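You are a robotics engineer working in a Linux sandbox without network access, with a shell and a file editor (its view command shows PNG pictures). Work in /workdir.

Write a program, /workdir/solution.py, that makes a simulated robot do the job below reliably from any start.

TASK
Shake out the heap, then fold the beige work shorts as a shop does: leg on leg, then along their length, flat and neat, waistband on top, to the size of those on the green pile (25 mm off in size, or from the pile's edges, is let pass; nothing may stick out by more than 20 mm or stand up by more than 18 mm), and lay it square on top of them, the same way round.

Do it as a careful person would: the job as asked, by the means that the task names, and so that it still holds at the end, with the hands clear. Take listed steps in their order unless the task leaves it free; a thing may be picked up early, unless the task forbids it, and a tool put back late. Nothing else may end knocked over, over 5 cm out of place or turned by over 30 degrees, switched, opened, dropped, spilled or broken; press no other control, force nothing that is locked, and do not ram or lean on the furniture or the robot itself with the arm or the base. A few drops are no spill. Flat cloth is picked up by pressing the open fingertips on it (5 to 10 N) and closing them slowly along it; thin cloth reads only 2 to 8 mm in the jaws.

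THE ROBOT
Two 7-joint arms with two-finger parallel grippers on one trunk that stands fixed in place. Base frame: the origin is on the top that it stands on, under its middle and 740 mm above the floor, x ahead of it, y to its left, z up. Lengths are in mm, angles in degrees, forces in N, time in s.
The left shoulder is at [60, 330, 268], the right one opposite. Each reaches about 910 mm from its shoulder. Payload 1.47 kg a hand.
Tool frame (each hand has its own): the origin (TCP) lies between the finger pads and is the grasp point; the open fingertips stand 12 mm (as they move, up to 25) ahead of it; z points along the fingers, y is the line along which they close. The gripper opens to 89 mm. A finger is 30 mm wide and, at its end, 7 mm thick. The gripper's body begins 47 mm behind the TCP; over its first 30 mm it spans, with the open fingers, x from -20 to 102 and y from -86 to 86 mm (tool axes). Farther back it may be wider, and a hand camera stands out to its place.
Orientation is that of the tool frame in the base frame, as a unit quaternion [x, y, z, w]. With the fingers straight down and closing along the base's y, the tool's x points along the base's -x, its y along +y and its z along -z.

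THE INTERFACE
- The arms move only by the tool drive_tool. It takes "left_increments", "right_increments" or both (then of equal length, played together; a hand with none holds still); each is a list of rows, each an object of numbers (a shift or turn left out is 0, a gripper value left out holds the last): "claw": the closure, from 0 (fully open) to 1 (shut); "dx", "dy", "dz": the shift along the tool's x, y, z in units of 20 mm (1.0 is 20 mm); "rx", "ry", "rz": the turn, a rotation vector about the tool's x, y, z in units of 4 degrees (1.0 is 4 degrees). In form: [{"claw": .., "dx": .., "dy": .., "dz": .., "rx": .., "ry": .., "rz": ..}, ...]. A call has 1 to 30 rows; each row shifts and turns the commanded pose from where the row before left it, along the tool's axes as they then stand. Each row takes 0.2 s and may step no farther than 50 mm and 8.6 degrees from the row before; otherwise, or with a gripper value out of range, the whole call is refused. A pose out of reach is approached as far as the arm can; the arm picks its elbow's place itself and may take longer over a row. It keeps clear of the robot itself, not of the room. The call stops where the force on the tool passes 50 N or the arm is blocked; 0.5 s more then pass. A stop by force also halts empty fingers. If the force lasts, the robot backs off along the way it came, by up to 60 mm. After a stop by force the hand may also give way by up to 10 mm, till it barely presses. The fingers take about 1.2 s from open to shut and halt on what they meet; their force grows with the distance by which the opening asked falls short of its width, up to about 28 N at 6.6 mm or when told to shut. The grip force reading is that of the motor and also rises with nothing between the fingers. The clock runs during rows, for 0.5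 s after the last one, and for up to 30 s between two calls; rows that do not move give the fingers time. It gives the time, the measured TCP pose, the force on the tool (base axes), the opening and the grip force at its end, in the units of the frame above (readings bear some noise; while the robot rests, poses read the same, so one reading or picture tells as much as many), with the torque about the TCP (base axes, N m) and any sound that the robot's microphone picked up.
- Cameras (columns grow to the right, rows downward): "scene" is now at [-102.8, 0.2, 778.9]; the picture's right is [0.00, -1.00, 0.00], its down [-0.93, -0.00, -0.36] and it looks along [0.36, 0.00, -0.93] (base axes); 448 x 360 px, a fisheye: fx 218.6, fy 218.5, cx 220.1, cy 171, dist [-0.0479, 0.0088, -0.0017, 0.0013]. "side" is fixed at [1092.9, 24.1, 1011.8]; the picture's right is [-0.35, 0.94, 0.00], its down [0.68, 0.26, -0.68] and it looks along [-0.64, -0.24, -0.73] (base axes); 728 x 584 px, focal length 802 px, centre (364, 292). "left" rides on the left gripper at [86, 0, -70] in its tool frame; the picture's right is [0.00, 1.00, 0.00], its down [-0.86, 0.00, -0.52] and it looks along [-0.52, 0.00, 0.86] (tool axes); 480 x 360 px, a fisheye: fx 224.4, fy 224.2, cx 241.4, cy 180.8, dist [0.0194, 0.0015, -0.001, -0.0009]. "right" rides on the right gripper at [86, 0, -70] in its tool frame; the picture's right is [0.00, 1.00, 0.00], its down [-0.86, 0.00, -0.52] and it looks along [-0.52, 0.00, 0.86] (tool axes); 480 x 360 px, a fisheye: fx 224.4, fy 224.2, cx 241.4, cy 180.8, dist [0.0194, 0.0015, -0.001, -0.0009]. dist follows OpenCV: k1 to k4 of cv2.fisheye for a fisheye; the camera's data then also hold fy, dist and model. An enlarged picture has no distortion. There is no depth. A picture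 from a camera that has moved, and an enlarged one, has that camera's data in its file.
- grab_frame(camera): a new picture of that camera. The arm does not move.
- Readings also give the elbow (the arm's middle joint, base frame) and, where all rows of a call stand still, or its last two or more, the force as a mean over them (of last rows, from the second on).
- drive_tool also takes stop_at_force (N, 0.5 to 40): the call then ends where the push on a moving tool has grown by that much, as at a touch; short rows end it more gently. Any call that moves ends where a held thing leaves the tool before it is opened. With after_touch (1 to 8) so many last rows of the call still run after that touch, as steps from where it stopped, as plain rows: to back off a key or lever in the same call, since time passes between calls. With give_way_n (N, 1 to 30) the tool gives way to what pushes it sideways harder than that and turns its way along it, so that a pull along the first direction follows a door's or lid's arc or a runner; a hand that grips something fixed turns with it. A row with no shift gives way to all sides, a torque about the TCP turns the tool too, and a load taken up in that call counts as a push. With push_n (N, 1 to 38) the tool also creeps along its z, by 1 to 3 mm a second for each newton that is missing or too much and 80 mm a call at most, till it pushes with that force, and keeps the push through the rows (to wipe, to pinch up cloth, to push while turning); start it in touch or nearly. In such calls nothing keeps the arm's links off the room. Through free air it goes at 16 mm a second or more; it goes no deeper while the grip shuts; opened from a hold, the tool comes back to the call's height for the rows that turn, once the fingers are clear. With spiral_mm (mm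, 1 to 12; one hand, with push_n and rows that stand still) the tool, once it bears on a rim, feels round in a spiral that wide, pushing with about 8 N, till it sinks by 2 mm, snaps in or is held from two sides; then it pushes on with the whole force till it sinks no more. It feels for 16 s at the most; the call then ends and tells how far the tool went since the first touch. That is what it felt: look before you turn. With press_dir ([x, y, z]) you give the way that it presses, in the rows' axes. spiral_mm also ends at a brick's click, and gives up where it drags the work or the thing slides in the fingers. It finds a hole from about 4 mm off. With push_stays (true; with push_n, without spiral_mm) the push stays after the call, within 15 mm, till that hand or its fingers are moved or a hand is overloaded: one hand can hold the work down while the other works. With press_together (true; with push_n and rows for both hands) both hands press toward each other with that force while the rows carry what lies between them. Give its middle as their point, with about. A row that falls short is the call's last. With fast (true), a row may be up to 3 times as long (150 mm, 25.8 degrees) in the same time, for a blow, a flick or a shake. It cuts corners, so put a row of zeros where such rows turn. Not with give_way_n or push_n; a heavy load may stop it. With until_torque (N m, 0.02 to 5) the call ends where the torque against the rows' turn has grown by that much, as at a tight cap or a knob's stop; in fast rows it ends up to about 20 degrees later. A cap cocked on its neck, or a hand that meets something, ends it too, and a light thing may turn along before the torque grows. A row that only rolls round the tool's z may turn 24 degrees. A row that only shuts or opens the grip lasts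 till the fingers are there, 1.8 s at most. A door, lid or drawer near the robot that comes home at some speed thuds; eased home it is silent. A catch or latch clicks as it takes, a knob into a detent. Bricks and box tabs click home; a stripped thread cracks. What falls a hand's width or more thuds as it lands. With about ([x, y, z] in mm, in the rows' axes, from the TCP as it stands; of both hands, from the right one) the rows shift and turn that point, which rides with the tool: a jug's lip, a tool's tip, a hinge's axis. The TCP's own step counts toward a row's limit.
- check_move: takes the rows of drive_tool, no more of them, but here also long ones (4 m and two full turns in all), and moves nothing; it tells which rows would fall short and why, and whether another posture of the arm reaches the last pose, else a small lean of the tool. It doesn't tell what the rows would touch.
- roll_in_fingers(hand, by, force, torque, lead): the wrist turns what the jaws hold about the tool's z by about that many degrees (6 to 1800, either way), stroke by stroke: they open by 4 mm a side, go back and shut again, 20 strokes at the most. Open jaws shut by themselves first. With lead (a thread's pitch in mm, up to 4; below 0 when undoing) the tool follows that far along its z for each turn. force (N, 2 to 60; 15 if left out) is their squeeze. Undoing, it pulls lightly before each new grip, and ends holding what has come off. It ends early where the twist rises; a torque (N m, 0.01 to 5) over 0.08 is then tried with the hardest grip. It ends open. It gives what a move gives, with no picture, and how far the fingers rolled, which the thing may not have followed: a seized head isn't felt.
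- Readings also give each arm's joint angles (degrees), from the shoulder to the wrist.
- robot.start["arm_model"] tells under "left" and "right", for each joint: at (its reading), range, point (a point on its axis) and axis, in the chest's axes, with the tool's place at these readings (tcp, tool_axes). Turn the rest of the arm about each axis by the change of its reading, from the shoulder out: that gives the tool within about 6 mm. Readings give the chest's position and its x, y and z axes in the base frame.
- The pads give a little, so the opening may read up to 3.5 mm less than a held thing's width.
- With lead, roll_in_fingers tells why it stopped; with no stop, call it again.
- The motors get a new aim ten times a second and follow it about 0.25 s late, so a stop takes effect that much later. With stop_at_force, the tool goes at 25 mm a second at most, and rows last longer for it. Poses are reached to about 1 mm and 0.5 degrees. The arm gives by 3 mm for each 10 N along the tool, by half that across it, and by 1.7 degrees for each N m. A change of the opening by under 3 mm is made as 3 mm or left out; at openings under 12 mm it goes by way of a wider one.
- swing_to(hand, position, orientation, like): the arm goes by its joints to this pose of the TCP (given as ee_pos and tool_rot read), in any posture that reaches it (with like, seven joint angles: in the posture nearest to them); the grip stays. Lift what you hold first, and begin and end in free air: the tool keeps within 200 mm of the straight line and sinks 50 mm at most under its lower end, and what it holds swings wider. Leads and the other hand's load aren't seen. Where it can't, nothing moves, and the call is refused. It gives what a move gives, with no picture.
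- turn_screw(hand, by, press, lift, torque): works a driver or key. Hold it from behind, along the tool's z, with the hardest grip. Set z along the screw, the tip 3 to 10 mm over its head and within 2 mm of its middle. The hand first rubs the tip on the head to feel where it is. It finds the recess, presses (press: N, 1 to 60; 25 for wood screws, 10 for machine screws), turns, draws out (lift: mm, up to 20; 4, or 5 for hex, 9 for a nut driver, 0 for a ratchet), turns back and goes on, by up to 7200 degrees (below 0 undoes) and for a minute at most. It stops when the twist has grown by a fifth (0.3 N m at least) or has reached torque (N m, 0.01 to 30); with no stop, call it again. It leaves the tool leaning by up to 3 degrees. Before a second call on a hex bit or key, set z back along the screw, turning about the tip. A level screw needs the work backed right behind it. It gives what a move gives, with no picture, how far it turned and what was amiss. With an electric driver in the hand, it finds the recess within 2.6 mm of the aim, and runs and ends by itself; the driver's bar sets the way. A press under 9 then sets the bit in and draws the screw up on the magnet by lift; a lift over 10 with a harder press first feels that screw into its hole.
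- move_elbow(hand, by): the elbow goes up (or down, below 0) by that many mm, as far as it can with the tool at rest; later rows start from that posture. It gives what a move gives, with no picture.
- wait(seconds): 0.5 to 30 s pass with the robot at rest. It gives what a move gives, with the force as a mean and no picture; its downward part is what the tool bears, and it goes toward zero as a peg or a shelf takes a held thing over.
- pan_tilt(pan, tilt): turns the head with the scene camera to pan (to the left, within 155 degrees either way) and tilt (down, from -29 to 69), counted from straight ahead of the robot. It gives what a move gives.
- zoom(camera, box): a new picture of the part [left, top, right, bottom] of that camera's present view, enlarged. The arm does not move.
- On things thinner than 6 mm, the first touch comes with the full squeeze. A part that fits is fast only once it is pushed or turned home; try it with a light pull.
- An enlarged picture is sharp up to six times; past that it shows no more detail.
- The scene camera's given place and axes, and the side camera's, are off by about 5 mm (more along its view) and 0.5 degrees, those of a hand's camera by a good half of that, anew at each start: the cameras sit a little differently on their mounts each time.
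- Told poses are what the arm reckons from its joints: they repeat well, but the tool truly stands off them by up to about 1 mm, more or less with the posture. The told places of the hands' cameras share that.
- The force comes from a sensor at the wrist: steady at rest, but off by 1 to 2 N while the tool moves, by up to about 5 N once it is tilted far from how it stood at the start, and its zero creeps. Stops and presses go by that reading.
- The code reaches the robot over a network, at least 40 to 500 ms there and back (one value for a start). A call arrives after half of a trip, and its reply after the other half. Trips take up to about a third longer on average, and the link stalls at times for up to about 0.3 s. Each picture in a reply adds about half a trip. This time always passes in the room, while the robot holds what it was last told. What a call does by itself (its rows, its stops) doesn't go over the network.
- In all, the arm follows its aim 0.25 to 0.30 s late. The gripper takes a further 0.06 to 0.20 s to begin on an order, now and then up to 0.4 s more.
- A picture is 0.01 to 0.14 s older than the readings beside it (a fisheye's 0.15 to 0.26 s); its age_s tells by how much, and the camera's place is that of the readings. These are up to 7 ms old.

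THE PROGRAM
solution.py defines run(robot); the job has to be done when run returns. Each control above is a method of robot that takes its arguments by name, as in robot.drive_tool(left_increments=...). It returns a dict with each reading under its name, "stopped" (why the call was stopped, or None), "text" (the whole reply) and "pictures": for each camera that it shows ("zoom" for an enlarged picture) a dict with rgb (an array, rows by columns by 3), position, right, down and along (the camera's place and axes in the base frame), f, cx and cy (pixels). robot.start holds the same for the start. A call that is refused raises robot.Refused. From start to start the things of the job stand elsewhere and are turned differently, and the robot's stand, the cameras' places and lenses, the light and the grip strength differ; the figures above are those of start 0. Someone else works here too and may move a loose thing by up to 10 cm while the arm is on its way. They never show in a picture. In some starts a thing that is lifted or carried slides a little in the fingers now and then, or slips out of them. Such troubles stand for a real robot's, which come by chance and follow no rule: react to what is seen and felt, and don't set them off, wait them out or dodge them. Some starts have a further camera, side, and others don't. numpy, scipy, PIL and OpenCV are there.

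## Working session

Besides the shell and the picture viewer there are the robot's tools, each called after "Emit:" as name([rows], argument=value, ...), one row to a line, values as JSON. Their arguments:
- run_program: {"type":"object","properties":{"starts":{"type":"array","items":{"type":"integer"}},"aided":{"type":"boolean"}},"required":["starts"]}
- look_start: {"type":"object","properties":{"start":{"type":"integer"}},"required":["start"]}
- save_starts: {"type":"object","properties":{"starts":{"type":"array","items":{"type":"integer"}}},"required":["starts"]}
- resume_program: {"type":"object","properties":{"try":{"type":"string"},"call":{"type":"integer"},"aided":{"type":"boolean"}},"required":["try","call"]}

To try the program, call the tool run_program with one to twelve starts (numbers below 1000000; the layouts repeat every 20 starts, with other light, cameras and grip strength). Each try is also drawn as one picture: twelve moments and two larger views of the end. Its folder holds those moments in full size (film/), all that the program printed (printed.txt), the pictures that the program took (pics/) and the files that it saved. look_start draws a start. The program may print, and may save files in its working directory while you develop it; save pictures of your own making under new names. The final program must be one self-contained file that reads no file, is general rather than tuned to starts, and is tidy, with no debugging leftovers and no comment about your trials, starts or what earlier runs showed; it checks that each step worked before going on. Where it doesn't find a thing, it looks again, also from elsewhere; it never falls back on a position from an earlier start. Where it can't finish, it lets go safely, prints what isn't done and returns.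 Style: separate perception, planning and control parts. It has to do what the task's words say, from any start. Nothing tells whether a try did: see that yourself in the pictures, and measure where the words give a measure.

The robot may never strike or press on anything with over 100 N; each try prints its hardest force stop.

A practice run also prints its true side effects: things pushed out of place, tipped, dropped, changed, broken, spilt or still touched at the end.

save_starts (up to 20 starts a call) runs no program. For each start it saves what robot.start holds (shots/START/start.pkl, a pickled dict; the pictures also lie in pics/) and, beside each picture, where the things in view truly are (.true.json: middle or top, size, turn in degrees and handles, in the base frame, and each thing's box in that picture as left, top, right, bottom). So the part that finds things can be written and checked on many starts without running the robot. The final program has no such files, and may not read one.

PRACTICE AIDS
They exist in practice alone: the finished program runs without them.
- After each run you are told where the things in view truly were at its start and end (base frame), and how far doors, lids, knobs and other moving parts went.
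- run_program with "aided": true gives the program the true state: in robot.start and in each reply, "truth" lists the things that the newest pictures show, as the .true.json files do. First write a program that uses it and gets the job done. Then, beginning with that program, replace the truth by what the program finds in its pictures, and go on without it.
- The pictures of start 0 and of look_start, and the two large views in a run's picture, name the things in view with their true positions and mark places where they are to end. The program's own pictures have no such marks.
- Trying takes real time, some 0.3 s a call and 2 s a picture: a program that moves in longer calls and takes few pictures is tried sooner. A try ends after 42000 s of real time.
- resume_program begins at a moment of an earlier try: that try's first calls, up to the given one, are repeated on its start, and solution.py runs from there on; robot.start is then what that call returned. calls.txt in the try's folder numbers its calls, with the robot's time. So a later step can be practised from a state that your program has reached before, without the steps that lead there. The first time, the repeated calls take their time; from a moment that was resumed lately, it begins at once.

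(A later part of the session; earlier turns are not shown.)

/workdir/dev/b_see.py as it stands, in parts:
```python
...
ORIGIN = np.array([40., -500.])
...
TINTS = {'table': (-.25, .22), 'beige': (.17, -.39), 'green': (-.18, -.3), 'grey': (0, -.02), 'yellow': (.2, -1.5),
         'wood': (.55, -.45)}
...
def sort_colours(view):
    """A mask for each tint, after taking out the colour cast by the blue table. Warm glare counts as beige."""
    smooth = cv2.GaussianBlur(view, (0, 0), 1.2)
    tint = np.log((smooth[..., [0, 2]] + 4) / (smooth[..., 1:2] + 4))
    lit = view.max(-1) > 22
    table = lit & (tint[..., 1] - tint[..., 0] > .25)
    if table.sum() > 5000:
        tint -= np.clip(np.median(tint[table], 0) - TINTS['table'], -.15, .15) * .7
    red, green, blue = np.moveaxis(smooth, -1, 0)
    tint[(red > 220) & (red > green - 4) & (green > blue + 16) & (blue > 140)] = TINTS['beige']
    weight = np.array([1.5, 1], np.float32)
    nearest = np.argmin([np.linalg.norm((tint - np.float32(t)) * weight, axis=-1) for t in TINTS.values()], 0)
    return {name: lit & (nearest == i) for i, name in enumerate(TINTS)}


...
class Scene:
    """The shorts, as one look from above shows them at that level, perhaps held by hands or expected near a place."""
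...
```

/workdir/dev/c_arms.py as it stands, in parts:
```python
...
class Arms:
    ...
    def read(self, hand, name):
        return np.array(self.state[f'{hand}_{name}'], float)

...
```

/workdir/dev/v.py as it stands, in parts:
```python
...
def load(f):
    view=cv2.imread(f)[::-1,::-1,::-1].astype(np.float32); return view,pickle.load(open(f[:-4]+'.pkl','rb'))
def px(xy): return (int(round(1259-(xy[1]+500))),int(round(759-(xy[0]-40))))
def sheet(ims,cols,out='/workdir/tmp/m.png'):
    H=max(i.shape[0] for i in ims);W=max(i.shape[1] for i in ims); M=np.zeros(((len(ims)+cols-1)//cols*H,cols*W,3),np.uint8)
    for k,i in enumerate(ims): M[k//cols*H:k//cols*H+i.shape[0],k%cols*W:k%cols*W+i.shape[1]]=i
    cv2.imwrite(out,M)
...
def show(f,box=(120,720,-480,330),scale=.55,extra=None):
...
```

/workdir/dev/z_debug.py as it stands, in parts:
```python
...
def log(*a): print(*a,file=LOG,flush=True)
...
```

```bash
cd /workdir; cat dev/v.py; python3 dev/v.py 4 0.5 runs/035_start79/view0[4-8].png runs/035_start72/view0[1-3].png; grep -n "" runs/035_start72/log.txt | sed -n 1,45p | cut -c1-260
```

```text
import sys,pickle,glob; sys.path.insert(0,'/workdir/dev')
src=''.join(open('/workdir/dev/'+f).read() for f in ('a_head.py','b_see.py','c_arms.py','d_job.py')); exec(src)
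def load(f):
    view=cv2.imread(f)[::-1,::-1,::-1].astype(np.float32); return view,pickle.load(open(f[:-4]+'.pkl','rb'))
def px(xy): return (int(round(1259-(xy[1]+500))),int(round(759-(xy[0]-40))))
def sheet(ims,cols,out='/workdir/tmp/m.png'):
    H=max(i.shape[0] for i in ims);W=max(i.shape[1] for i in ims); M=np.zeros(((len(ims)+cols-1)//cols*H,cols*W,3),np.uint8)
    for k,i in enumerate(ims): M[k//cols*H:k//cols*H+i.shape[0],k%cols*W:k%cols*W+i.shape[1]]=i
    cv2.imwrite(out,M)
def scene_of(view):
    global plan_view
    plan_view=lambda *a: view
    return Scene([])
def show(f,box=(120,720,-480,330),scale=.55,extra=None):
    view,info=load(f); im=np.ascontiguousarray(view[::-1,::-1,::-1]).astype(np.uint8); lab=f.split('/')[-2][4:].replace('start','s')+' '+f[-6:-4]
    try:
        sc=scene_of(view)
        for p in sc.rim[::3]: im[px(p)[::-1]]=(0,0,255)
        if extra: lab+=extra(sc,im,info)
        else:
            for c in sc.corners: cv2.line(im,px(c.tip),px(c.tip-20*c.inward),(255,255,255),2)
        cv2.line(im,px((sc.edge,700)),px((sc.edge,-480)),(255,255,0),1)
    except Setback as e: lab+=str(e)
    if info and info.get('t'):
        for j,p in enumerate(info['t']['own_corners']): cv2.circle(im,px(p),7,(0,255,0) if j>1 else (255,0,255),2)
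        lab+=' %s o%.2f'%(info.get('V',''),info['t']['lies_open'])
    a,b=px((box[1],box[3])),px((box[0],box[2])); im=cv2.resize(im[a[1]:b[1],a[0]:b[0]],None,fx=scale,fy=scale,interpolation=cv2.INTER_AREA)
    cv2.putText(im,lab,(4,14),0,.45,(0,255,255),1); return im
if __name__=='__main__':
    cols=int(sys.argv[1]); sheet([show(f,scale=float(sys.argv[2])) for f in sys.argv[3:]],cols)
1:VARY {}
2:t=3.4 r=3 swing L[330, 470, 400, 0, 0, 0] F[ 0.3  0.  -0.1] w88.9 g0 m145 R[374, -465, 317, -180, 0, 0] F[0.1 0.  0. ] w88.9 g0 m-81  | [15, -37, -27, 117, -16, 97, -8] [-60, -31, 28, 127, 14, 81, 142] gap 450
3:t=7.1 r=6 swing L[330, 470, 400, 0, 0, 0] F[0.1 0.1 0. ] w88.9 g0 m146 R[335, -100, 490, 0, 15, 0] F[ 0.1 -0.3  0.1] w88.9 g0 m105  | [16, -37, -27, 117, -16, 97, -9] [-24, -40, 38, 100, 21, 97, 16] gap 392
4:t=8.8 r=8 drive L[330, 470, 400, 0, 0, 0] F[0.2 0.  0. ] w88.9 g0 m146 R[335, -100, 490, 0, 15, 0] F[ 0.  -0.3  0.2] w80.1 g0 m105  | [16, -37, -27, 117, -16, 97, -9] [-24, -40, 38, 100, 21, 97, 16] gap 392
5:VIEW 1 survey t=9 -[ 258 -236] w8 a116 B[ 304 -305] w9 a93 -[ 419 -379] w1 a125 -[ 520 -298] w17 a122 -[ 517 -165] w7 a118 -[ 470 -131] w3 a97 A[ 277 -158] w0 a128
6:   own [[443, -239, 1], [398, -137, 1], [282, -159, 4], [311, -300, 3]] neck [343.0, -182.0, 1.0] open 0.19 top 111.0 corners [[514, -168, 10], [346, -126, 10], [256, -240, 10], [412, -376, 1]]
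7:t=20.1 r=29 swing L[330, 470, 400, 0, 0, 0] F[0.1 0.  0.2] w88.9 g0 m146 R[250, -336, 851, 0, 70, 0] F[-0.8 -0.4 -0.7] w80.1 g0 m48  | [16, -37, -27, 117, -16, 97, -9] [-9, -41, -2, 68, 9, 84, -5] gap 437
8:t=21.8 r=31 swing L[308, 440, 490, 0, 15, 0] F[0.1 0.2 0.2] w88.9 g0 m160 R[250, -335, 850, 0, 70, 0] F[-0.7 -0.9 -0.9] w80.1 g0 m49  | [0, -44, -13, 112, -7, 96, -12] [-9, -41, -1, 68, 9, 83, -5] gap 437
9:t=23.2 r=32 drive L[308, 440, 490, 0, 15, 0] F[0.2 0.1 0. ] w80.1 g0 m160 R[250, -335, 850, 0, 70, 0] F[-0.7 -0.9 -0.8] w80.1 g0 m49  | [0, -44, -14, 112, -7, 97, -12] [-9, -41, -1, 68, 9, 83, -5] gap 437
10:pile [264.9 294.1] -1.0 [ -0.6  -1.7 273.3 301.3]
11:first right [ 313.8 -299.5] 118.8841487467298 28.88414874672979 ease 8.753441945794322 35.0
12:t=27.0 r=39 swing L[330, 470, 400, 0, 0, 0] F[ 0.1  0.1 -0.2] w80.1 g0 m149 R[250, -335, 850, 0, 70, 0] F[-0.7 -1.1 -0.9] w80.1 g0 m49  | [-5, -33, -15, 117, -8, 95, -18] [-9, -41, -1, 68, 9, 83, -5] gap 437
13:t=30.8 r=45 swing L[330, 470, 400, 0, 0, 0] F[0. 0. 0.] w80.1 g0 m149 R[314, -300, 180, 119, 0, 0] F[-0.7  0.1  0. ] w80.1 g0 m83  | [-5, -33, -15, 117, -8, 95, -18] [-11, -44, 17, 160, 13, 63, -124] gap 438
14:t=32.4 r=46 drive L[330, 470, 400, 0, 0, 0] F[ 0.1 -0.1  0. ] w80.1 g0 m149 R[314, -299, 180, 119, 0, 0] F[-0.1  0.   0.1] w69.9 g0 m83  | [-5, -33, -15, 117, -8, 95, -18] [-11, -44, 17, 160, 13, 63, -124] gap 438
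15:confirm right [ 304.2 -304.8] [-3.   1.1] 25
16:t=37.0 r=53 drive L[330, 470, 400, 0, 0, 0] F[-0.1  0.   0. ] w80.1 g0 m149 R[314, -299, 180, 119, 0, 0] F[0.1 0.  0. ] w32.0 g0 m83  | [-5, -33, -15, 117, -8, 95, -18] [-11, -44, 17, 160, 13, 63, -124] gap 438
17:t=39.0 r=72 drive L[330, 470, 400, 0, 0, 0] F[0.  0.  0.1] w80.1 g0 m149 R[312, -298, 40, 119, -5, 0] F[-0.1  0.   0.2] w32.0 g0 m62  | [-5, -33, -15, 117, -8, 95, -18] [-12, -15, 22, 168, 12, 32, -120] gap 438
18:t=52.9 r=513 drive L[330, 470, 400, 0, 0, 0] F[0.  0.  0.2] w80.1 g0 m149 R[313, -298, 29, 119, -5, 0] F[ 0.1 -0.1  7.3] w2.1 g4 m59  | [-5, -33, -15, 117, -8, 95, -18] [-13, -12, 23, 168, 10, 28, -119] gap 439
19:t=54.2 r=554 drive L[330, 470, 400, 0, 0, 0] F[0.  0.1 0. ] w80.1 g0 m149 R[311, -298, 34, 119, -5, -1] F[ 0.3 -0.2  0.2] w1.6 g1 m60  | [-5, -33, -15, 117, -8, 95, -18] [-12, -14, 22, 168, 11, 30, -119] gap 438
20:t=55.8 r=606 drive L[330, 470, 400, 0, 0, 0] F[0.1 0.  0. ] w80.1 g0 m149 R[311, -298, 34, 119, -5, -1] F[-0.2 -0.3 -0.1] w4.7 g0 m60  | [-5, -33, -15, 117, -8, 95, -18] [-12, -14, 22, 168, 11, 30, -119] gap 438
21:t=57.4 r=651 drive L[330, 470, 400, 0, 0, 0] F[ 0.   0.1 -0.1] w80.1 g0 m149 R[312, -298, 34, 119, -5, -1] F[ 0.  -0.3 -0.1] w0.8 g28 m60  | [-5, -33, -15, 117, -8, 95, -18] [-12, -14, 22, 168, 11, 30, -119] gap 438
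22:MISS [('right', Bite(opening=32.0, inset=11.0, sweep=0.0, tilt=0.0, thickness=1.0), array(0.8))]
23:t=59.4 r=710 drive L[330, 470, 400, 0, 0, 0] F[-0.1  0.1  0. ] w80.1 g0 m149 R[311, -298, 34, 119, -5, -1] F[-0.7 -0.5  0.1] w39.5 g0 m60  | [-5, -33, -15, 117, -8, 95, -18] [-12, -14, 22, 168, 11, 30, -119] gap 438
24:t=61.2 r=763 drive L[330, 470, 400, 0, 0, 0] F[ 0.  -0.1  0. ] w80.1 g0 m149 R[317, -297, 104, 119, -5, -1] F[ 0.1 -0.2 -0.4] w39.5 g0 m69  | [-5, -33, -15, 117, -8, 95, -18] [-10, -28, 19, 164, 12, 49, -121] gap 437
25:t=62.7 r=782 drive L[330, 470, 400, 0, 0, 0] F[ 0.2  0.1 -0.2] w80.1 g0 m149 R[297, -306, 179, 119, 5, 3] F[ 0.4 -0.1 -0.4] w39.5 g0 m76  | [-5, -33, -15, 117, -8, 95, -18] [-8, -54, 12, 167, 14, 63, -126] gap 437
26:t=64.4 r=784 drive L[330, 470, 400, 0, 0, 0] F[ 0.2  0.2 -0.2] w80.1 g0 m149 R[297, -306, 179, 119, 4, 3] F[ 0.  -0.3 -0.2] w69.7 g0 m76  | [-5, -33, -15, 117, -8, 95, -18] [-8, -54, 12, 166, 14, 63, -126] gap 437
27:confirm right [ 301.2 -303.7] [4.2 0.7] 25
28:t=68.7 r=791 drive L[330, 470, 400, 0, 0, 0] F[ 0.   0.1 -0.1] w80.1 g0 m149 R[297, -306, 179, 119, 5, 3] F[ 0.  -0.2 -0.2] w31.7 g0 m76  | [-5, -33, -15, 117, -8, 95, -18] [-8, -54, 12, 166, 14, 63, -126] gap 437
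29:t=70.7 r=809 drive L[330, 470, 400, 0, 0, 0] F[ 0.   0.1 -0.2] w80.1 g0 m149 R[315, -299, 40, 119, -5, 1] F[ 0.3 -0.3  0.4] w31.7 g0 m56  | [-5, -33, -15, 117, -8, 95, -18] [-10, -15, 18, 168, 12, 31, -122] gap 437
30:t=79.0 r=1086 drive L[330, 470, 400, 0, 0, 0] F[0.1 0.3 0. ] w80.1 g0 m149 R[323, -295, 30, 119, -4, 1] F[-0.4 -0.6  7.7] w2.3 g3 m53  | [-5, -33, -15, 117, -8, 95, -18] [-10, -10, 19, 166, 11, 28, -120] gap 437
31:t=80.7 r=1141 drive L[330, 470, 400, 0, 0, 0] F[-0.1  0.2  0. ] w80.1 g0 m149 R[323, -295, 36, 119, -5, 1] F[0.  0.  0.2] w1.6 g28 m54  | [-5, -33, -15, 117, -8, 95, -18] [-10, -12, 18, 166, 11, 30, -120] gap 437
32:trail right
33:t=83.5 r=1212 drive L[330, 470, 400, 0, 0, 0] F[0.1 0.  0. ] w80.1 g0 m149 R[370, -187, 399, 119, 0, 0] F[-0.4 -0.1 -2. ] w1.6 g28 m65  | [-5, -33, -15, 117, -8, 95, -18] [-5, -27, 21, 112, 10, 93, -104] gap 436
34:t=87.1 r=1276 drive L[330, 470, 400, 0, 0, 0] F[0.1 0.1 0. ] w80.1 g0 m149 R[407, -90, 720, 172, 32, 30] F[-0.4 -0.2 -4.2] w1.6 g28 m50  | [-5, -33, -15, 117, -8, 95, -18] [7, -14, 14, 63, 18, 88, -144] gap 420
35:t=89.3 r=1318 drive L[330, 470, 400, 0, 0, 0] F[-0.1  0.3 -0.2] w80.1 g0 m149 R[407, -91, 720, 172, 33, 30] F[-0.4 -0.4 -4.2] w1.6 g28 m50  | [-5, -33, -15, 117, -8, 95, -18] [7, -14, 14, 63, 17, 88, -144] gap 421
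36:t=91.8 r=1363 drive L[330, 470, 400, 0, 0, 0] F[0.1 0.1 0.1] w80.1 g0 m149 R[442, 176, 701, 172, 38, 50] F[-1.  -0.6 -4.9] w1.6 g27 m105  | [-5, -33, -15, 117, -8, 95, -18] [21, 8, 38, 63, -9, 48, -115] gap 205
37:t=93.2 r=1389 wait L[330, 470, 400, 0, 0, 0] F[ 0.   0.4 -0.1] w80.1 g0 m149 R[443, 176, 700, 172, 38, 50] F[-0.6 -0.1 -5.4] w1.6 g28 m105  | [-5, -33, -15, 117, -8, 95, -18] [21, 8, 38, 63, -9, 48, -115] gap 206
38:t=98.4 r=1507 drive L[330, 470, 400, 0, 0, 0] F[ 0.   0.1 -0.1] w80.1 g0 m149 R[379, -344, 44, 154, 0, 0] F[0.1 0.8 0.5] w1.6 g28 m38  | [-5, -33, -15, 117, -8, 95, -18] [-10, -6, 8, 160, 2, 26, -158] gap 437
39:t=102.0 r=1599 swing L[336, -100, 490, 0, 15, 0] F[0.2 0.3 0.1] w80.1 g0 m105 R[379, -343, 44, 154, 0, 0] F[0.1 0.6 0.2] w1.6 g28 m38  | [38, 10, 32, 65, -20, 100, 65] [-10, -6, 8, 160, 2, 26, -158] gap 170
40:t=103.9 r=1646 drive L[335, -100, 490, 0, 15, 0] F[0.2 0.1 0.2] w80.1 g0 m104 R[379, -343, 44, 154, 0, 0] F[0.1 0.5 0.3] w1.6 g28 m38  | [38, 10, 32, 65, -20, 100, 65] [-10, -6, 8, 160, 2, 26, -158] gap 169
41:VIEW 2 survey t=104 h[514 140] w2 a101 -[441 116] w2 a112 -[363 111] w6 a78 -[279 -55] w3 a166
42:   own [[505, 139, 2], [382, 88, 28], [301, -267, 7], [344, -170, 1]] neck [294.0, -90.0, 2.0] open 0.4 top 71.0 corners [[576, 60, 14], [363, 107, 35], [295, -337, 10], [376, -342, 14]]
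43:far ends [-64.4 -56.1 -17.1 -12.7]
44:t=113.4 r=1901 drive L[335, -100, 490, 0, 15, 0] F[0.1 0.1 0.2] w80.1 g0 m104 R[379, -343, 44, 154, 0, 0] F[-0.1 -0.1  0.3] w39.5 g0 m38  | [38, 10, 32, 65, -20, 100, 65] [-10, -6, 8, 160, 2, 26, -158] gap 169
45:t=115.2 r=1933 drive L[335, -100, 490, 0, 15, 0] F[0.2 0.4 0.3] w80.1 g0 m104 R[379, -344, 115, 154, 0, 0] F[ 0.  -0.2  0. ] w39.5 g0 m49  | [38, 10, 32, 65, -20, 100, 65] [-12, -19, 10, 156, 5, 42, -161] gap 158
```

View /workdir/tmp/m.png

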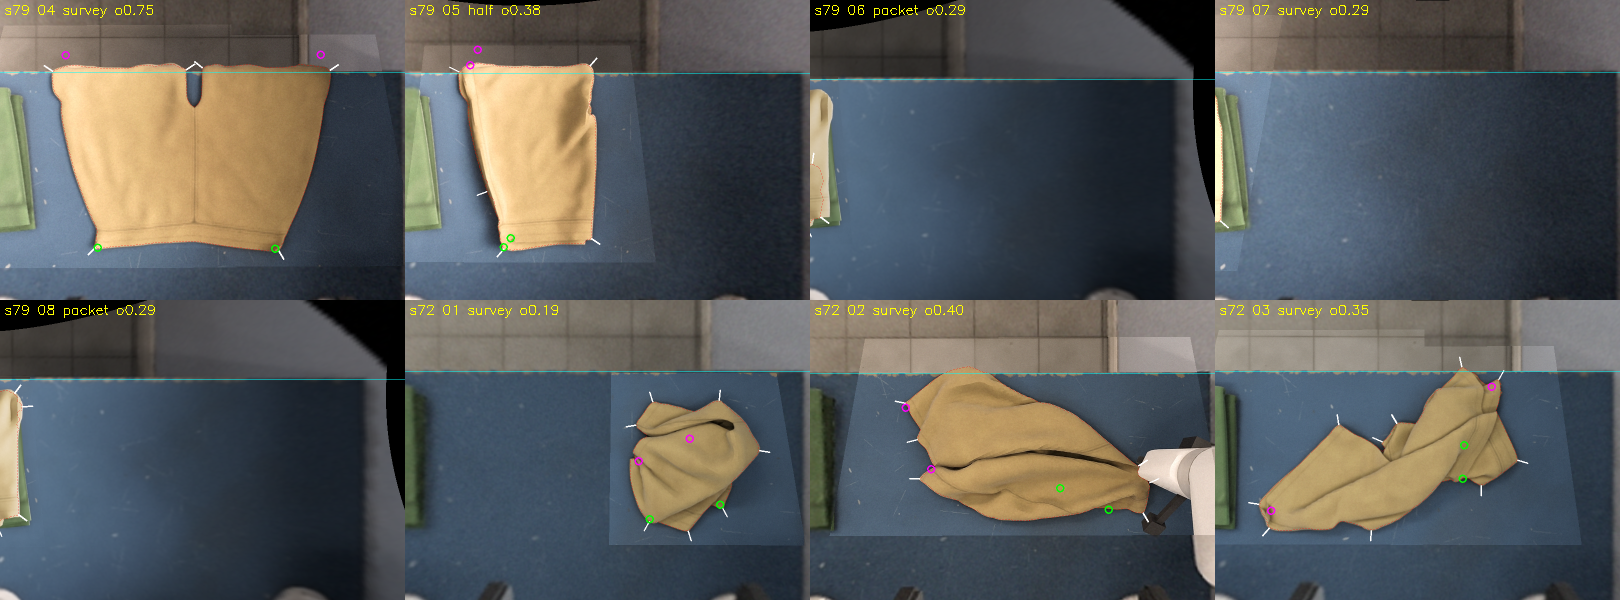

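```bash
cd /workdir; cat dev/e.py; cat tmp/crop.py; python3 - <<'E'
import sys; sys.path.insert(0,'dev')
exec(open('dev/v.py').read().split("if __name__")[0])
ims=[show('runs/035_start79/view%02d.png'%i,box=(200,620,200,660),scale=1.1) for i in (6,7,8)]
ims+=[show('runs/035_start72/view01.png',box=(200,560,-430,-70),scale=1.4)]
sheet(ims,4)
E
ls runs/035_start72 runs/035_start72/pics | head -60
```

```text
# e.py tag cols scale run... : views with that tag (last one), cropped round the pile or the lay
import sys; A=sys.argv[1:]; exec(open('/workdir/dev/v.py').read().split("if __name__")[0])
tag,cols,scale=A[0],int(A[1]),float(A[2]); ims=[]
for R in A[3:]:
    fs=[f for f in sorted(glob.glob(R+'/view*.png')) if pickle.load(open(f[:-3]+'pkl','rb'))['V']==tag.rstrip('1')]
    if not fs: continue
    f=fs[0 if tag[-1]=='1' else -1]; v,i=load(f); im=np.ascontiguousarray(v[::-1,::-1,::-1]).astype(np.uint8)
    for p in scene_of(v).rim[::2]: im[px(p)[::-1]]=(255,0,255)
    if tag.startswith('packet'):
        for p in i['pile'][::5]: cv2.circle(im,px(p),1,(0,0,255),-1)
        x,y=px((i['pile'].min(0)+i['pile'].max(0))/2); im=im[y-180:y+190,x-190:x+190]
    else:
        x,y=px((440,100)); im=im[y-280:y+290,x-210:x+210]
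    im=cv2.resize(im,None,fx=scale,fy=scale,interpolation=cv2.INTER_AREA)
    cv2.putText(im,R.split('start')[-1]+(' top %d'%i['t']['top_z'] if i['t'] else ''),(4,14),0,.5,(0,255,255),1); ims.append(im)
sheet(ims,cols)
import sys; A=sys.argv[1:]; exec(open('/workdir/dev/v.py').read().split("if __name__")[0])
cols,scale=int(A[0]),float(A[1]); box=list(map(int,A[2].split(',')))
ims=[]
for f in A[3:]:
    v,i=load(f); im=np.ascontiguousarray(v[::-1,::-1,::-1]).astype(np.uint8)
    a,b=px((box[1],box[3])),px((box[0],box[2])); im=cv2.resize(im[a[1]:b[1],a[0]:b[0]],None,fx=scale,fy=scale,interpolation=cv2.INTER_CUBIC)
    if i and i.get('t'):
        for j,p in enumerate(i['t']['own_corners']):
            q=((np.array(px(p))-a)*scale).astype(int); cv2.circle(im,tuple(map(int,q)),3,(0,255,0) if j>1 else (255,0,255),1)
    cv2.putText(im,f.split('/')[-2]+f[-6:-4],(4,14),0,.45,(0,255,255),1); ims.append(im)
sheet(ims,cols)
runs/035_start72:
calls.txt
film
film.png
log.txt
pics
printed.txt
solution.py
view01.pkl
view01.png
view02.pkl
view02.png
view03.pkl
view03.png
view04.pkl
view04.png
view05.pkl
view05.png
view06.pkl
view06.png
view07.pkl
view07.png
view08.pkl
view08.png

runs/035_start72/pics:
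000_left.json
000_left.png
000_right.json
000_right.png
000_scene.json
000_scene.png
000_side.json
000_side.png
005_right.json
005_right.png
006_zoom.json
006_zoom.png
007_zoom.json
007_zoom.png
009_zoom.json
009_zoom.png
010_zoom.json
010_zoom.png
011_zoom.json
011_zoom.png
012_zoom.json
012_zoom.png
013_zoom.json
013_zoom.png
014_zoom.json
014_zoom.png
019_left.json
019_left.png
020_zoom.json
020_zoom.png
026_right.json
026_right.png
027_zoom.json
027_zoom.png
```

View /workdir/tmp/m.png

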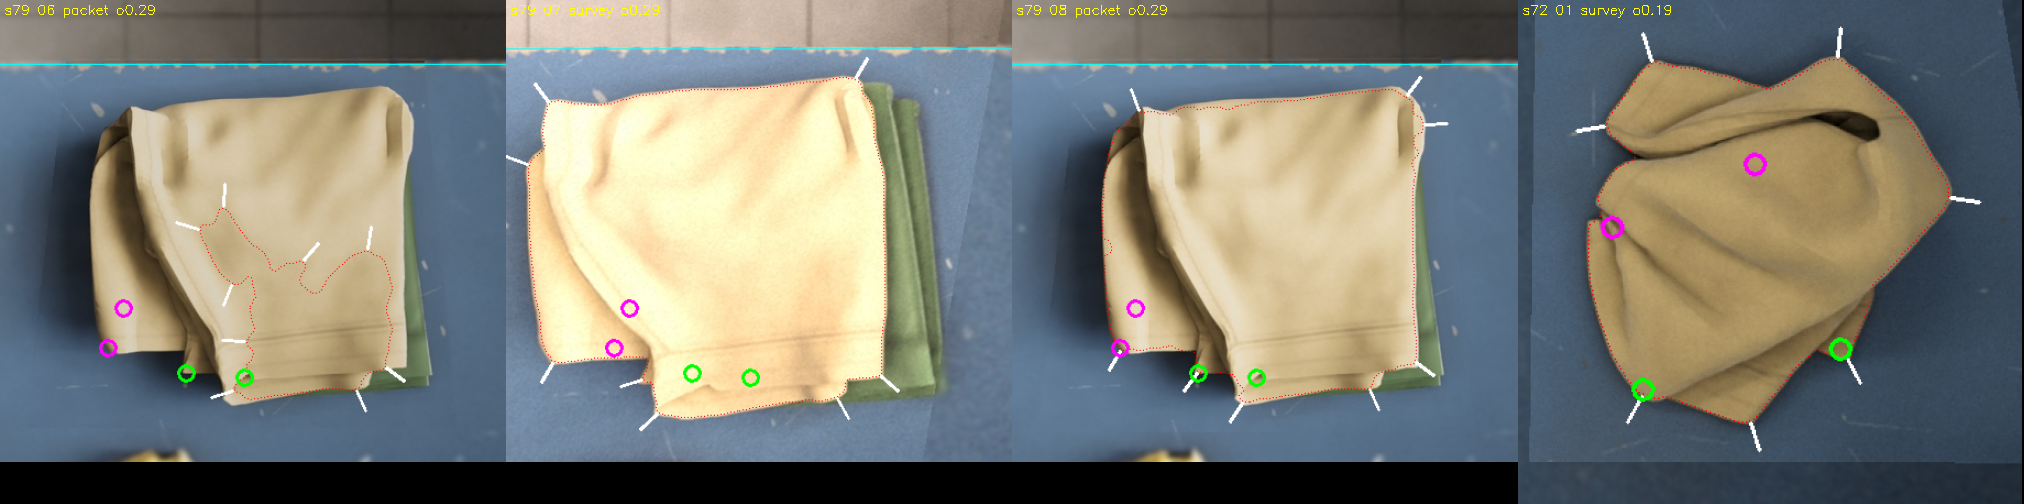

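```bash
cd /workdir; python3 dev/v.py 4 0.6 runs/035_start60/view0[3-6].png runs/035_start64/view0[3-6].png runs/035_start71/view0[4-7].png
```

```text
(no output)
```

View /workdir/tmp/m.png

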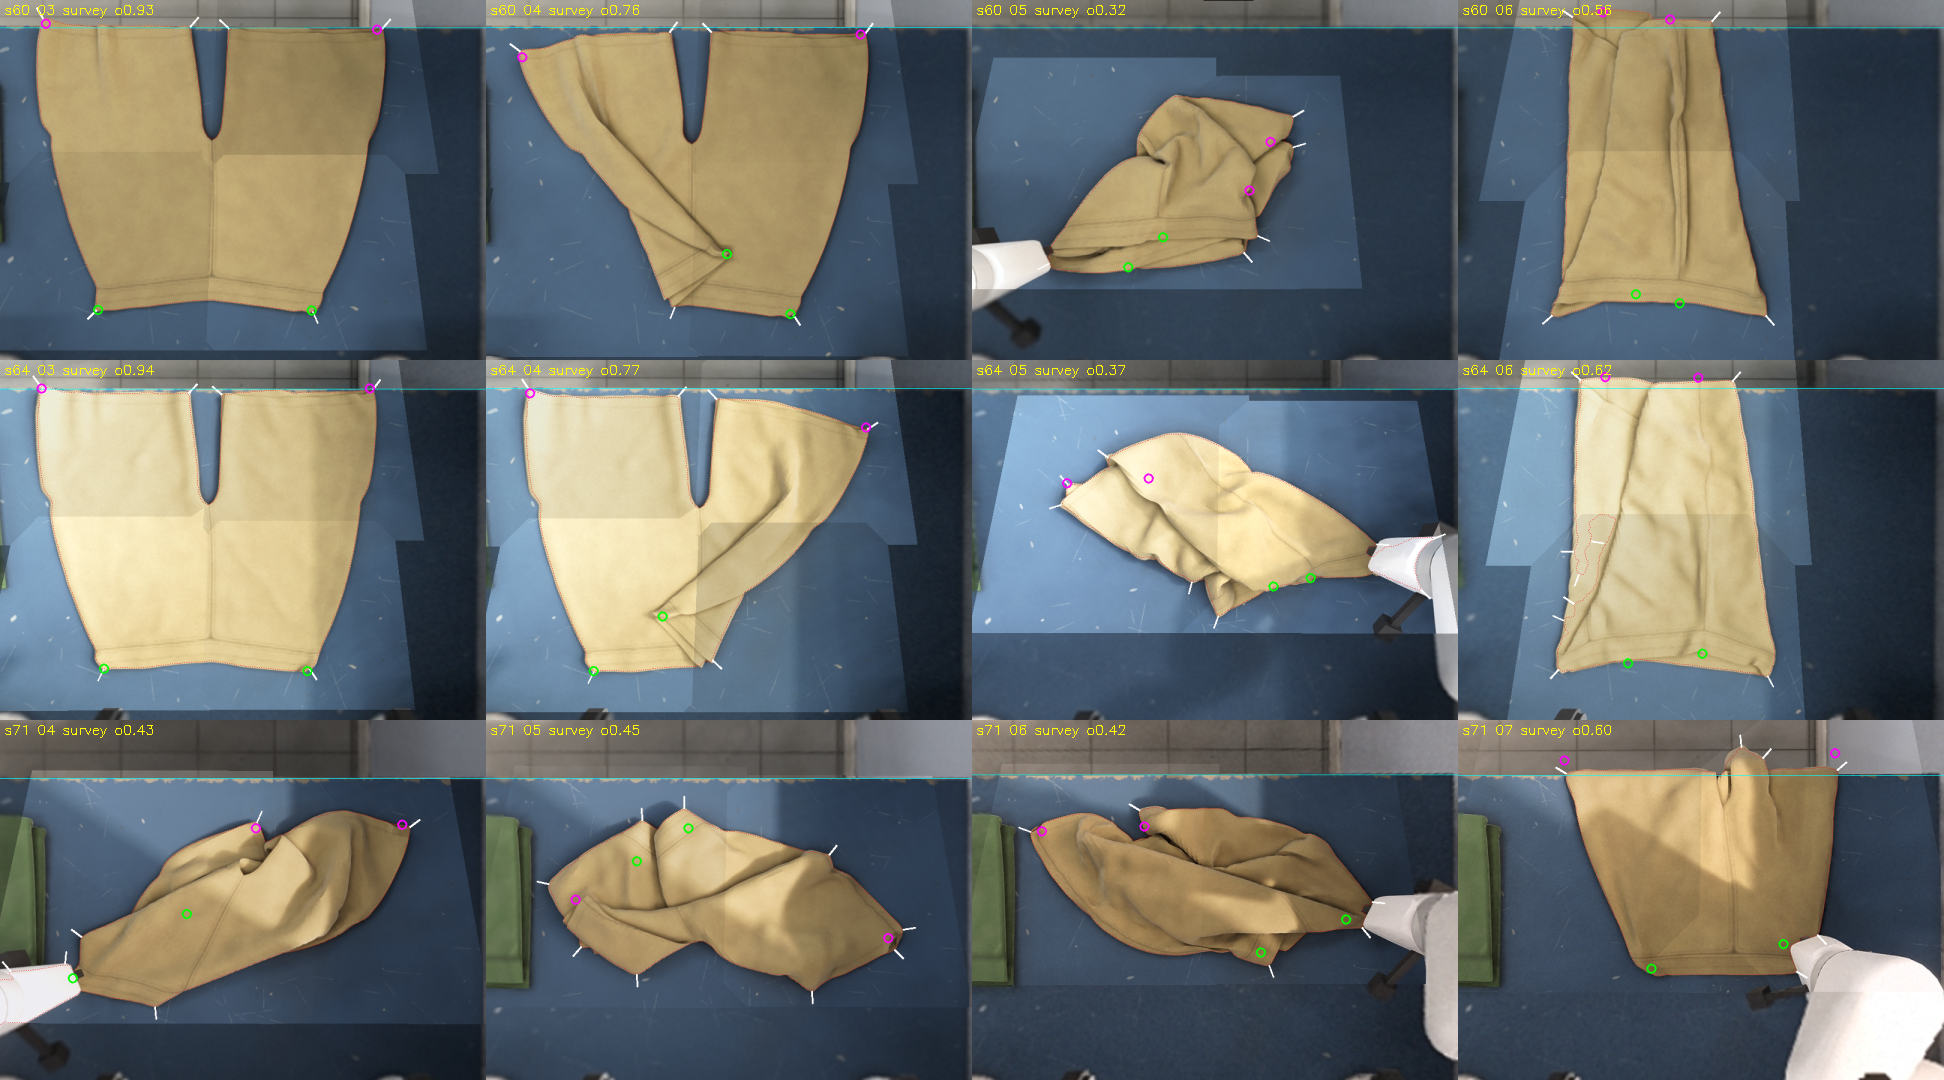

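```bash
cd /workdir; cat tmp/t_mask.py; python3 - <<'E'
import sys; sys.path.insert(0,'dev')
exec(open('dev/v.py').read().split("if __name__")[0])
for f,pts in (('runs/035_start79/view06.png',[(500,400),(400,350),(330,380),(400,520),(450,470),(400,230),(400,620),(600,400),(300,275)]),('runs/035_start79/view08.png',[(500,400),(400,350),(330,380),(400,520),(450,470),(400,230),(400,620),(600,400),(300,275)]),('runs/035_start64/view06.png',[(380,130),(360,120),(500,100),(400,0),(400,250),(400,-250)])):
    v,i=load(f); s=cv2.GaussianBlur(v,(0,0),2)
    tint=np.log((s[...,[0,2]]+4)/(s[...,1:2]+4)); lit=v.max(-1)>22; table=lit&(tint[...,1]-tint[...,0]>.25)
    print(f,'table',np.median(tint[table],0).round(2),table.sum())
    for p in pts:
        k=tuple((np.array(p)-ORIGIN).astype(int)); print('  ',p,s[k].round(),tint[k].round(2))
E
ls runs/*/view*.png | wc -l
```

```text
exec(open('/workdir/dev/v.py').read().split("if __name__")[0])
old={}; exec(''.join(open('/workdir/tmp/old3/'+f).read() for f in ('a_head.py','b_see.py')),old)
T={t[0]:t[2][:2] for t in pickle.load(open('/workdir/tmp/trails.pkl','rb'))}
out=[]
def scene_of(view):
    global plan_view
    plan_view=lambda *a: view
    return Scene([],hands=H)
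for f in sorted(glob.glob('runs/03[134]*/view*.png')):
    v,i=load(f)
    if (v.min(-1)>215).sum()<300: continue
    old['plan_view']=lambda *a:v; H=[T[f]] if f in T else []
    try: a=scene_of(v).cloth; b=old['Scene']([]).cloth
    except Exception as e: print(f,e); continue
    d=((a&~b).sum(),(b&~a).sum())
    if d[0]>250 or d[1]>3000 or d[1]>250 and not H:
        print(f[5:],i['V'],d)
        def ex(sc,im,info):
            for p in sc.rim[::2]: cv2.circle(im,px(p),2,(255,0,255),-1)
            return ''
        out.append(show(f,box=(100,760,-480,680),scale=.28,extra=ex))
sheet(out[:30],5)
runs/035_start79/view06.png table [-0.22  0.2 ] 436169
   (500, 400) [196. 176. 134.] [ 0.11 -0.26]
   (400, 350) [211. 194. 159.] [ 0.08 -0.19]
   (330, 380) [197. 177. 135.] [ 0.11 -0.27]
   (400, 520) [115.  96.  64.] [ 0.17 -0.38]
   (450, 470) [208. 191. 155.] [ 0.09 -0.2 ]
   (400, 230) [ 83. 106. 128.] [-0.24  0.18]
   (400, 620) [53. 63. 77.] [-0.17  0.18]
   (600, 400) [79. 73. 67.] [ 0.07 -0.08]
   (300, 275) [117. 136. 102.] [-0.15 -0.28]
runs/035_start79/view08.png table [-0.22  0.2 ] 435397
   (500, 400) [211. 189. 144.] [ 0.11 -0.27]
   (400, 350) [226. 208. 171.] [ 0.08 -0.19]
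   (330, 380) [213. 191. 146.] [ 0.11 -0.26]
   (400, 520) [127. 106.  72.] [ 0.17 -0.38]
   (450, 470) [224. 206. 168.] [ 0.08 -0.2 ]
   (400, 230) [ 87. 110. 134.] [-0.23  0.19]
   (400, 620) [57. 68. 82.] [-0.17  0.18]
   (600, 400) [83. 78. 71.] [ 0.07 -0.08]
   (300, 275) [127. 148. 111.] [-0.15 -0.27]
runs/035_start64/view06.png table [-0.26  0.21] 451639
   (380, 130) [221. 211. 177.] [ 0.05 -0.17]
   (360, 120) [220. 210. 174.] [ 0.04 -0.18]
   (500, 100) [236. 225. 185.] [ 0.05 -0.19]
   (400, 0) [212. 197. 154.] [ 0.07 -0.24]
   (400, 250) [128. 163. 191.] [-0.24  0.16]
   (400, -250) [ 75.  98. 120.] [-0.25  0.2 ]
776
```

```bash
cd /workdir; mkdir -p tmp/old4 && cp dev/a_head.py dev/b_see.py tmp/old4/; tar czf bak/dev035.tgz dev; python3 - <<'E'
import re
p='/workdir/dev/b_see.py'; s=open(p).read()
old="""    tint[(red > 220) & (red > green - 4) & (green > blue + 16) & (blue > 140)] = TINTS['beige']
"""
new="""    warmth = np.where(red > 220, 16, np.maximum(16, 1.1 * (red - green)))
    tint[(red > 165) & (red > green - 4) & (green > blue + warmth) & (blue > .6 * red)] = TINTS['beige']
"""
assert old in s; open(p,'w').write(s.replace(old,new))
E
cat > tmp/t_mask2.py <<'E'
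exec(open('/workdir/dev/v.py').read().split("if __name__")[0])
from multiprocessing import Pool
old={}; exec(''.join(open('/workdir/tmp/old4/'+f).read() for f in ('a_head.py','b_see.py')),old)
def one(f):
    global plan_view
    v,i=load(f)
    old['plan_view']=plan_view=lambda *a:v
    try: a=Scene([]).cloth; b=old['Scene']([]).cloth
    except Exception as e: return None
    d=((a&~b).sum(),(b&~a).sum())
    if max(d)>400:
        def ex(sc,im,info):
            for p in sc.rim[::2]: cv2.circle(im,px(p),2,(255,0,255),-1)
            return ' %d %d'%d
        return f,d,show(f,box=(100,760,-480,680),scale=.28,extra=ex)
with Pool(8) as P: R=[r for r in P.map(one,sorted(glob.glob('runs/03[0-9]*/view*.png'))) if r]
for r in R: print(r[0],r[1])
sheet([r[2] for r in R[:36]],6)
E
nproc; time python3 tmp/t_mask2.py
```

```text
2
Still running in the background as job /tmp/bash_jobs.1000/f4c5b244c4db (pid 16078).
```

View /workdir/tmp/m.png

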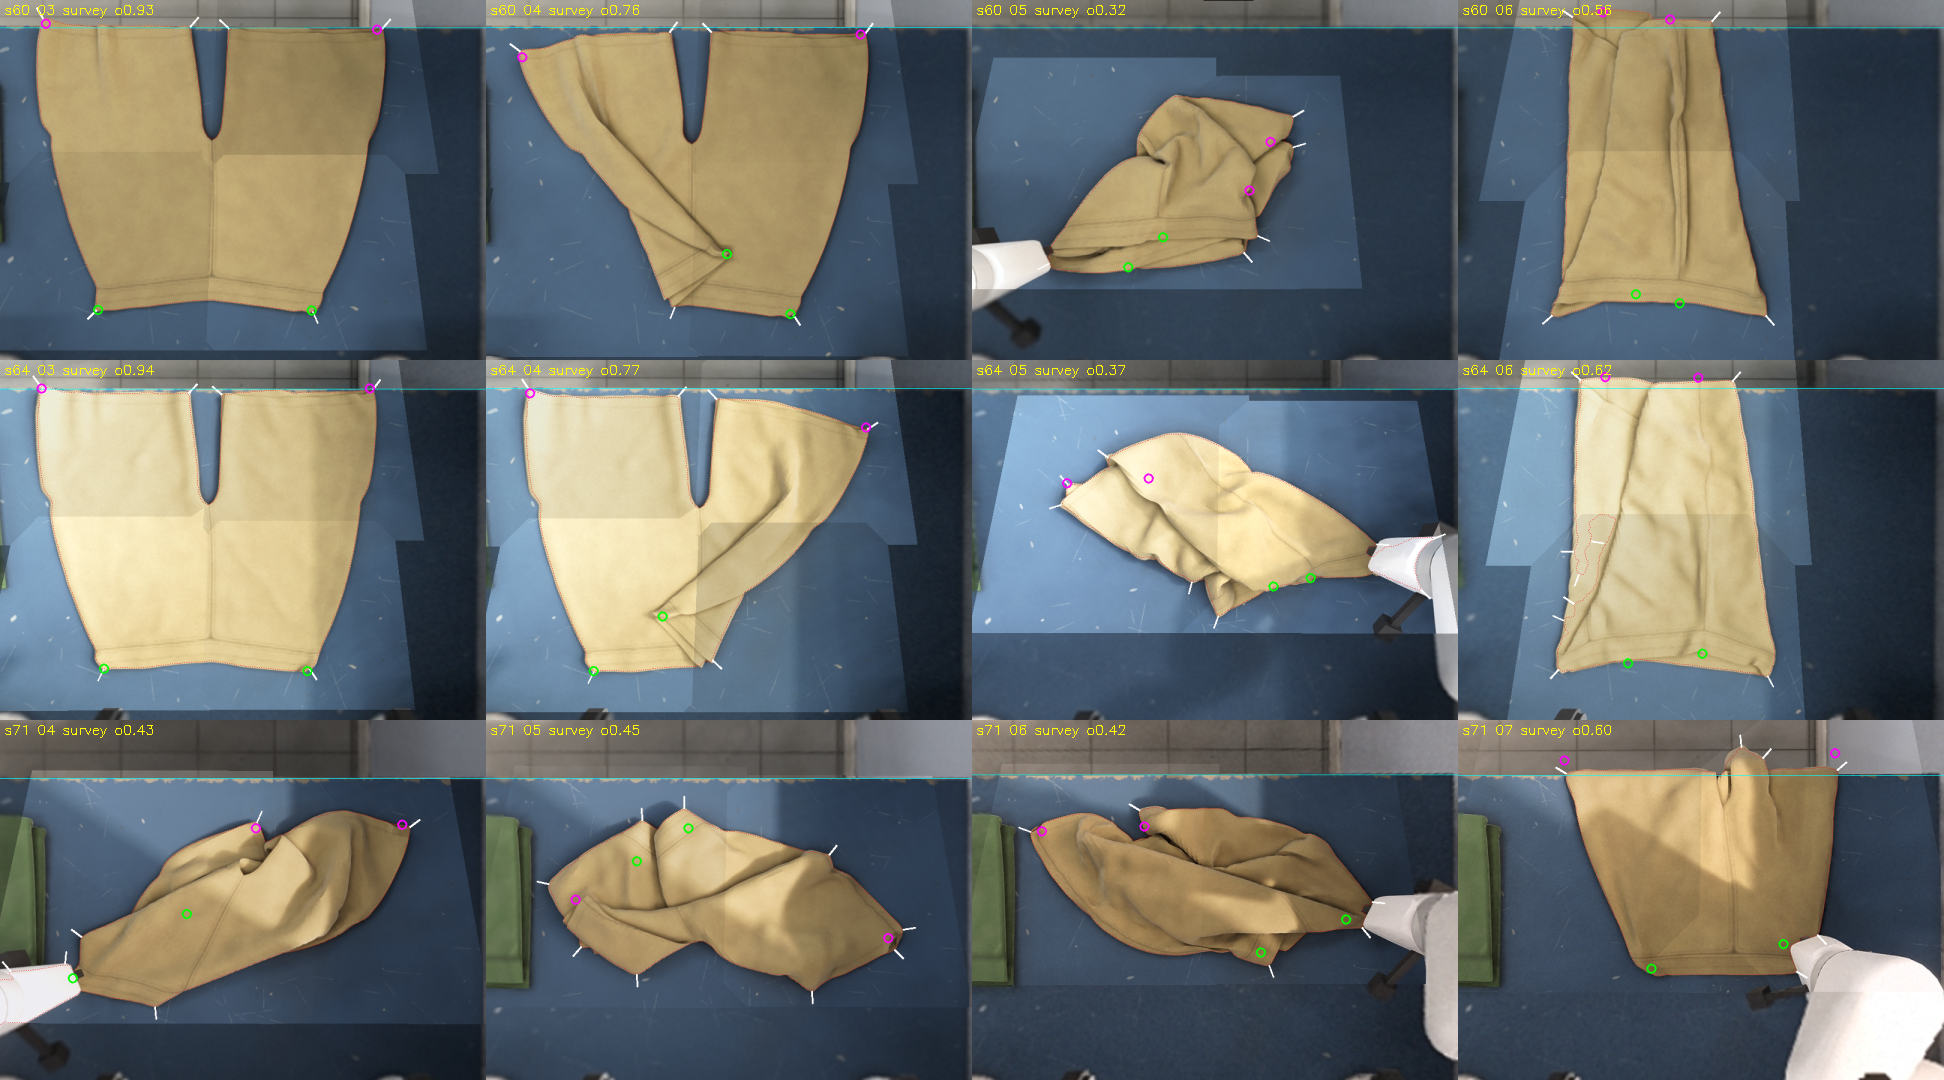

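```bash
cd /workdir; ps aux --sort=-%cpu | head -12 | cut -c1-150; free -m; ls runs/03[0-9]*/view*.png | wc -l
```

```text
USER       PID %CPU %MEM    VSZ   RSS TTY      STAT START   TIME COMMAND
root         1  0.3  0.3  67760 14860 ?        S<Ll Jan01   6:41 /process_api --firecracker-init --addr 0.0.0.0:2024 --max-ws-buffer-size 32768 --bloc
root     15706  0.2  0.0      0     0 ?        I    04:07   0:05 [kdamond.0]
               total        used        free      shared  buff/cache   available
Mem:            3984        1010        2574          13         640        2974
Swap:              0           0           0
532
```

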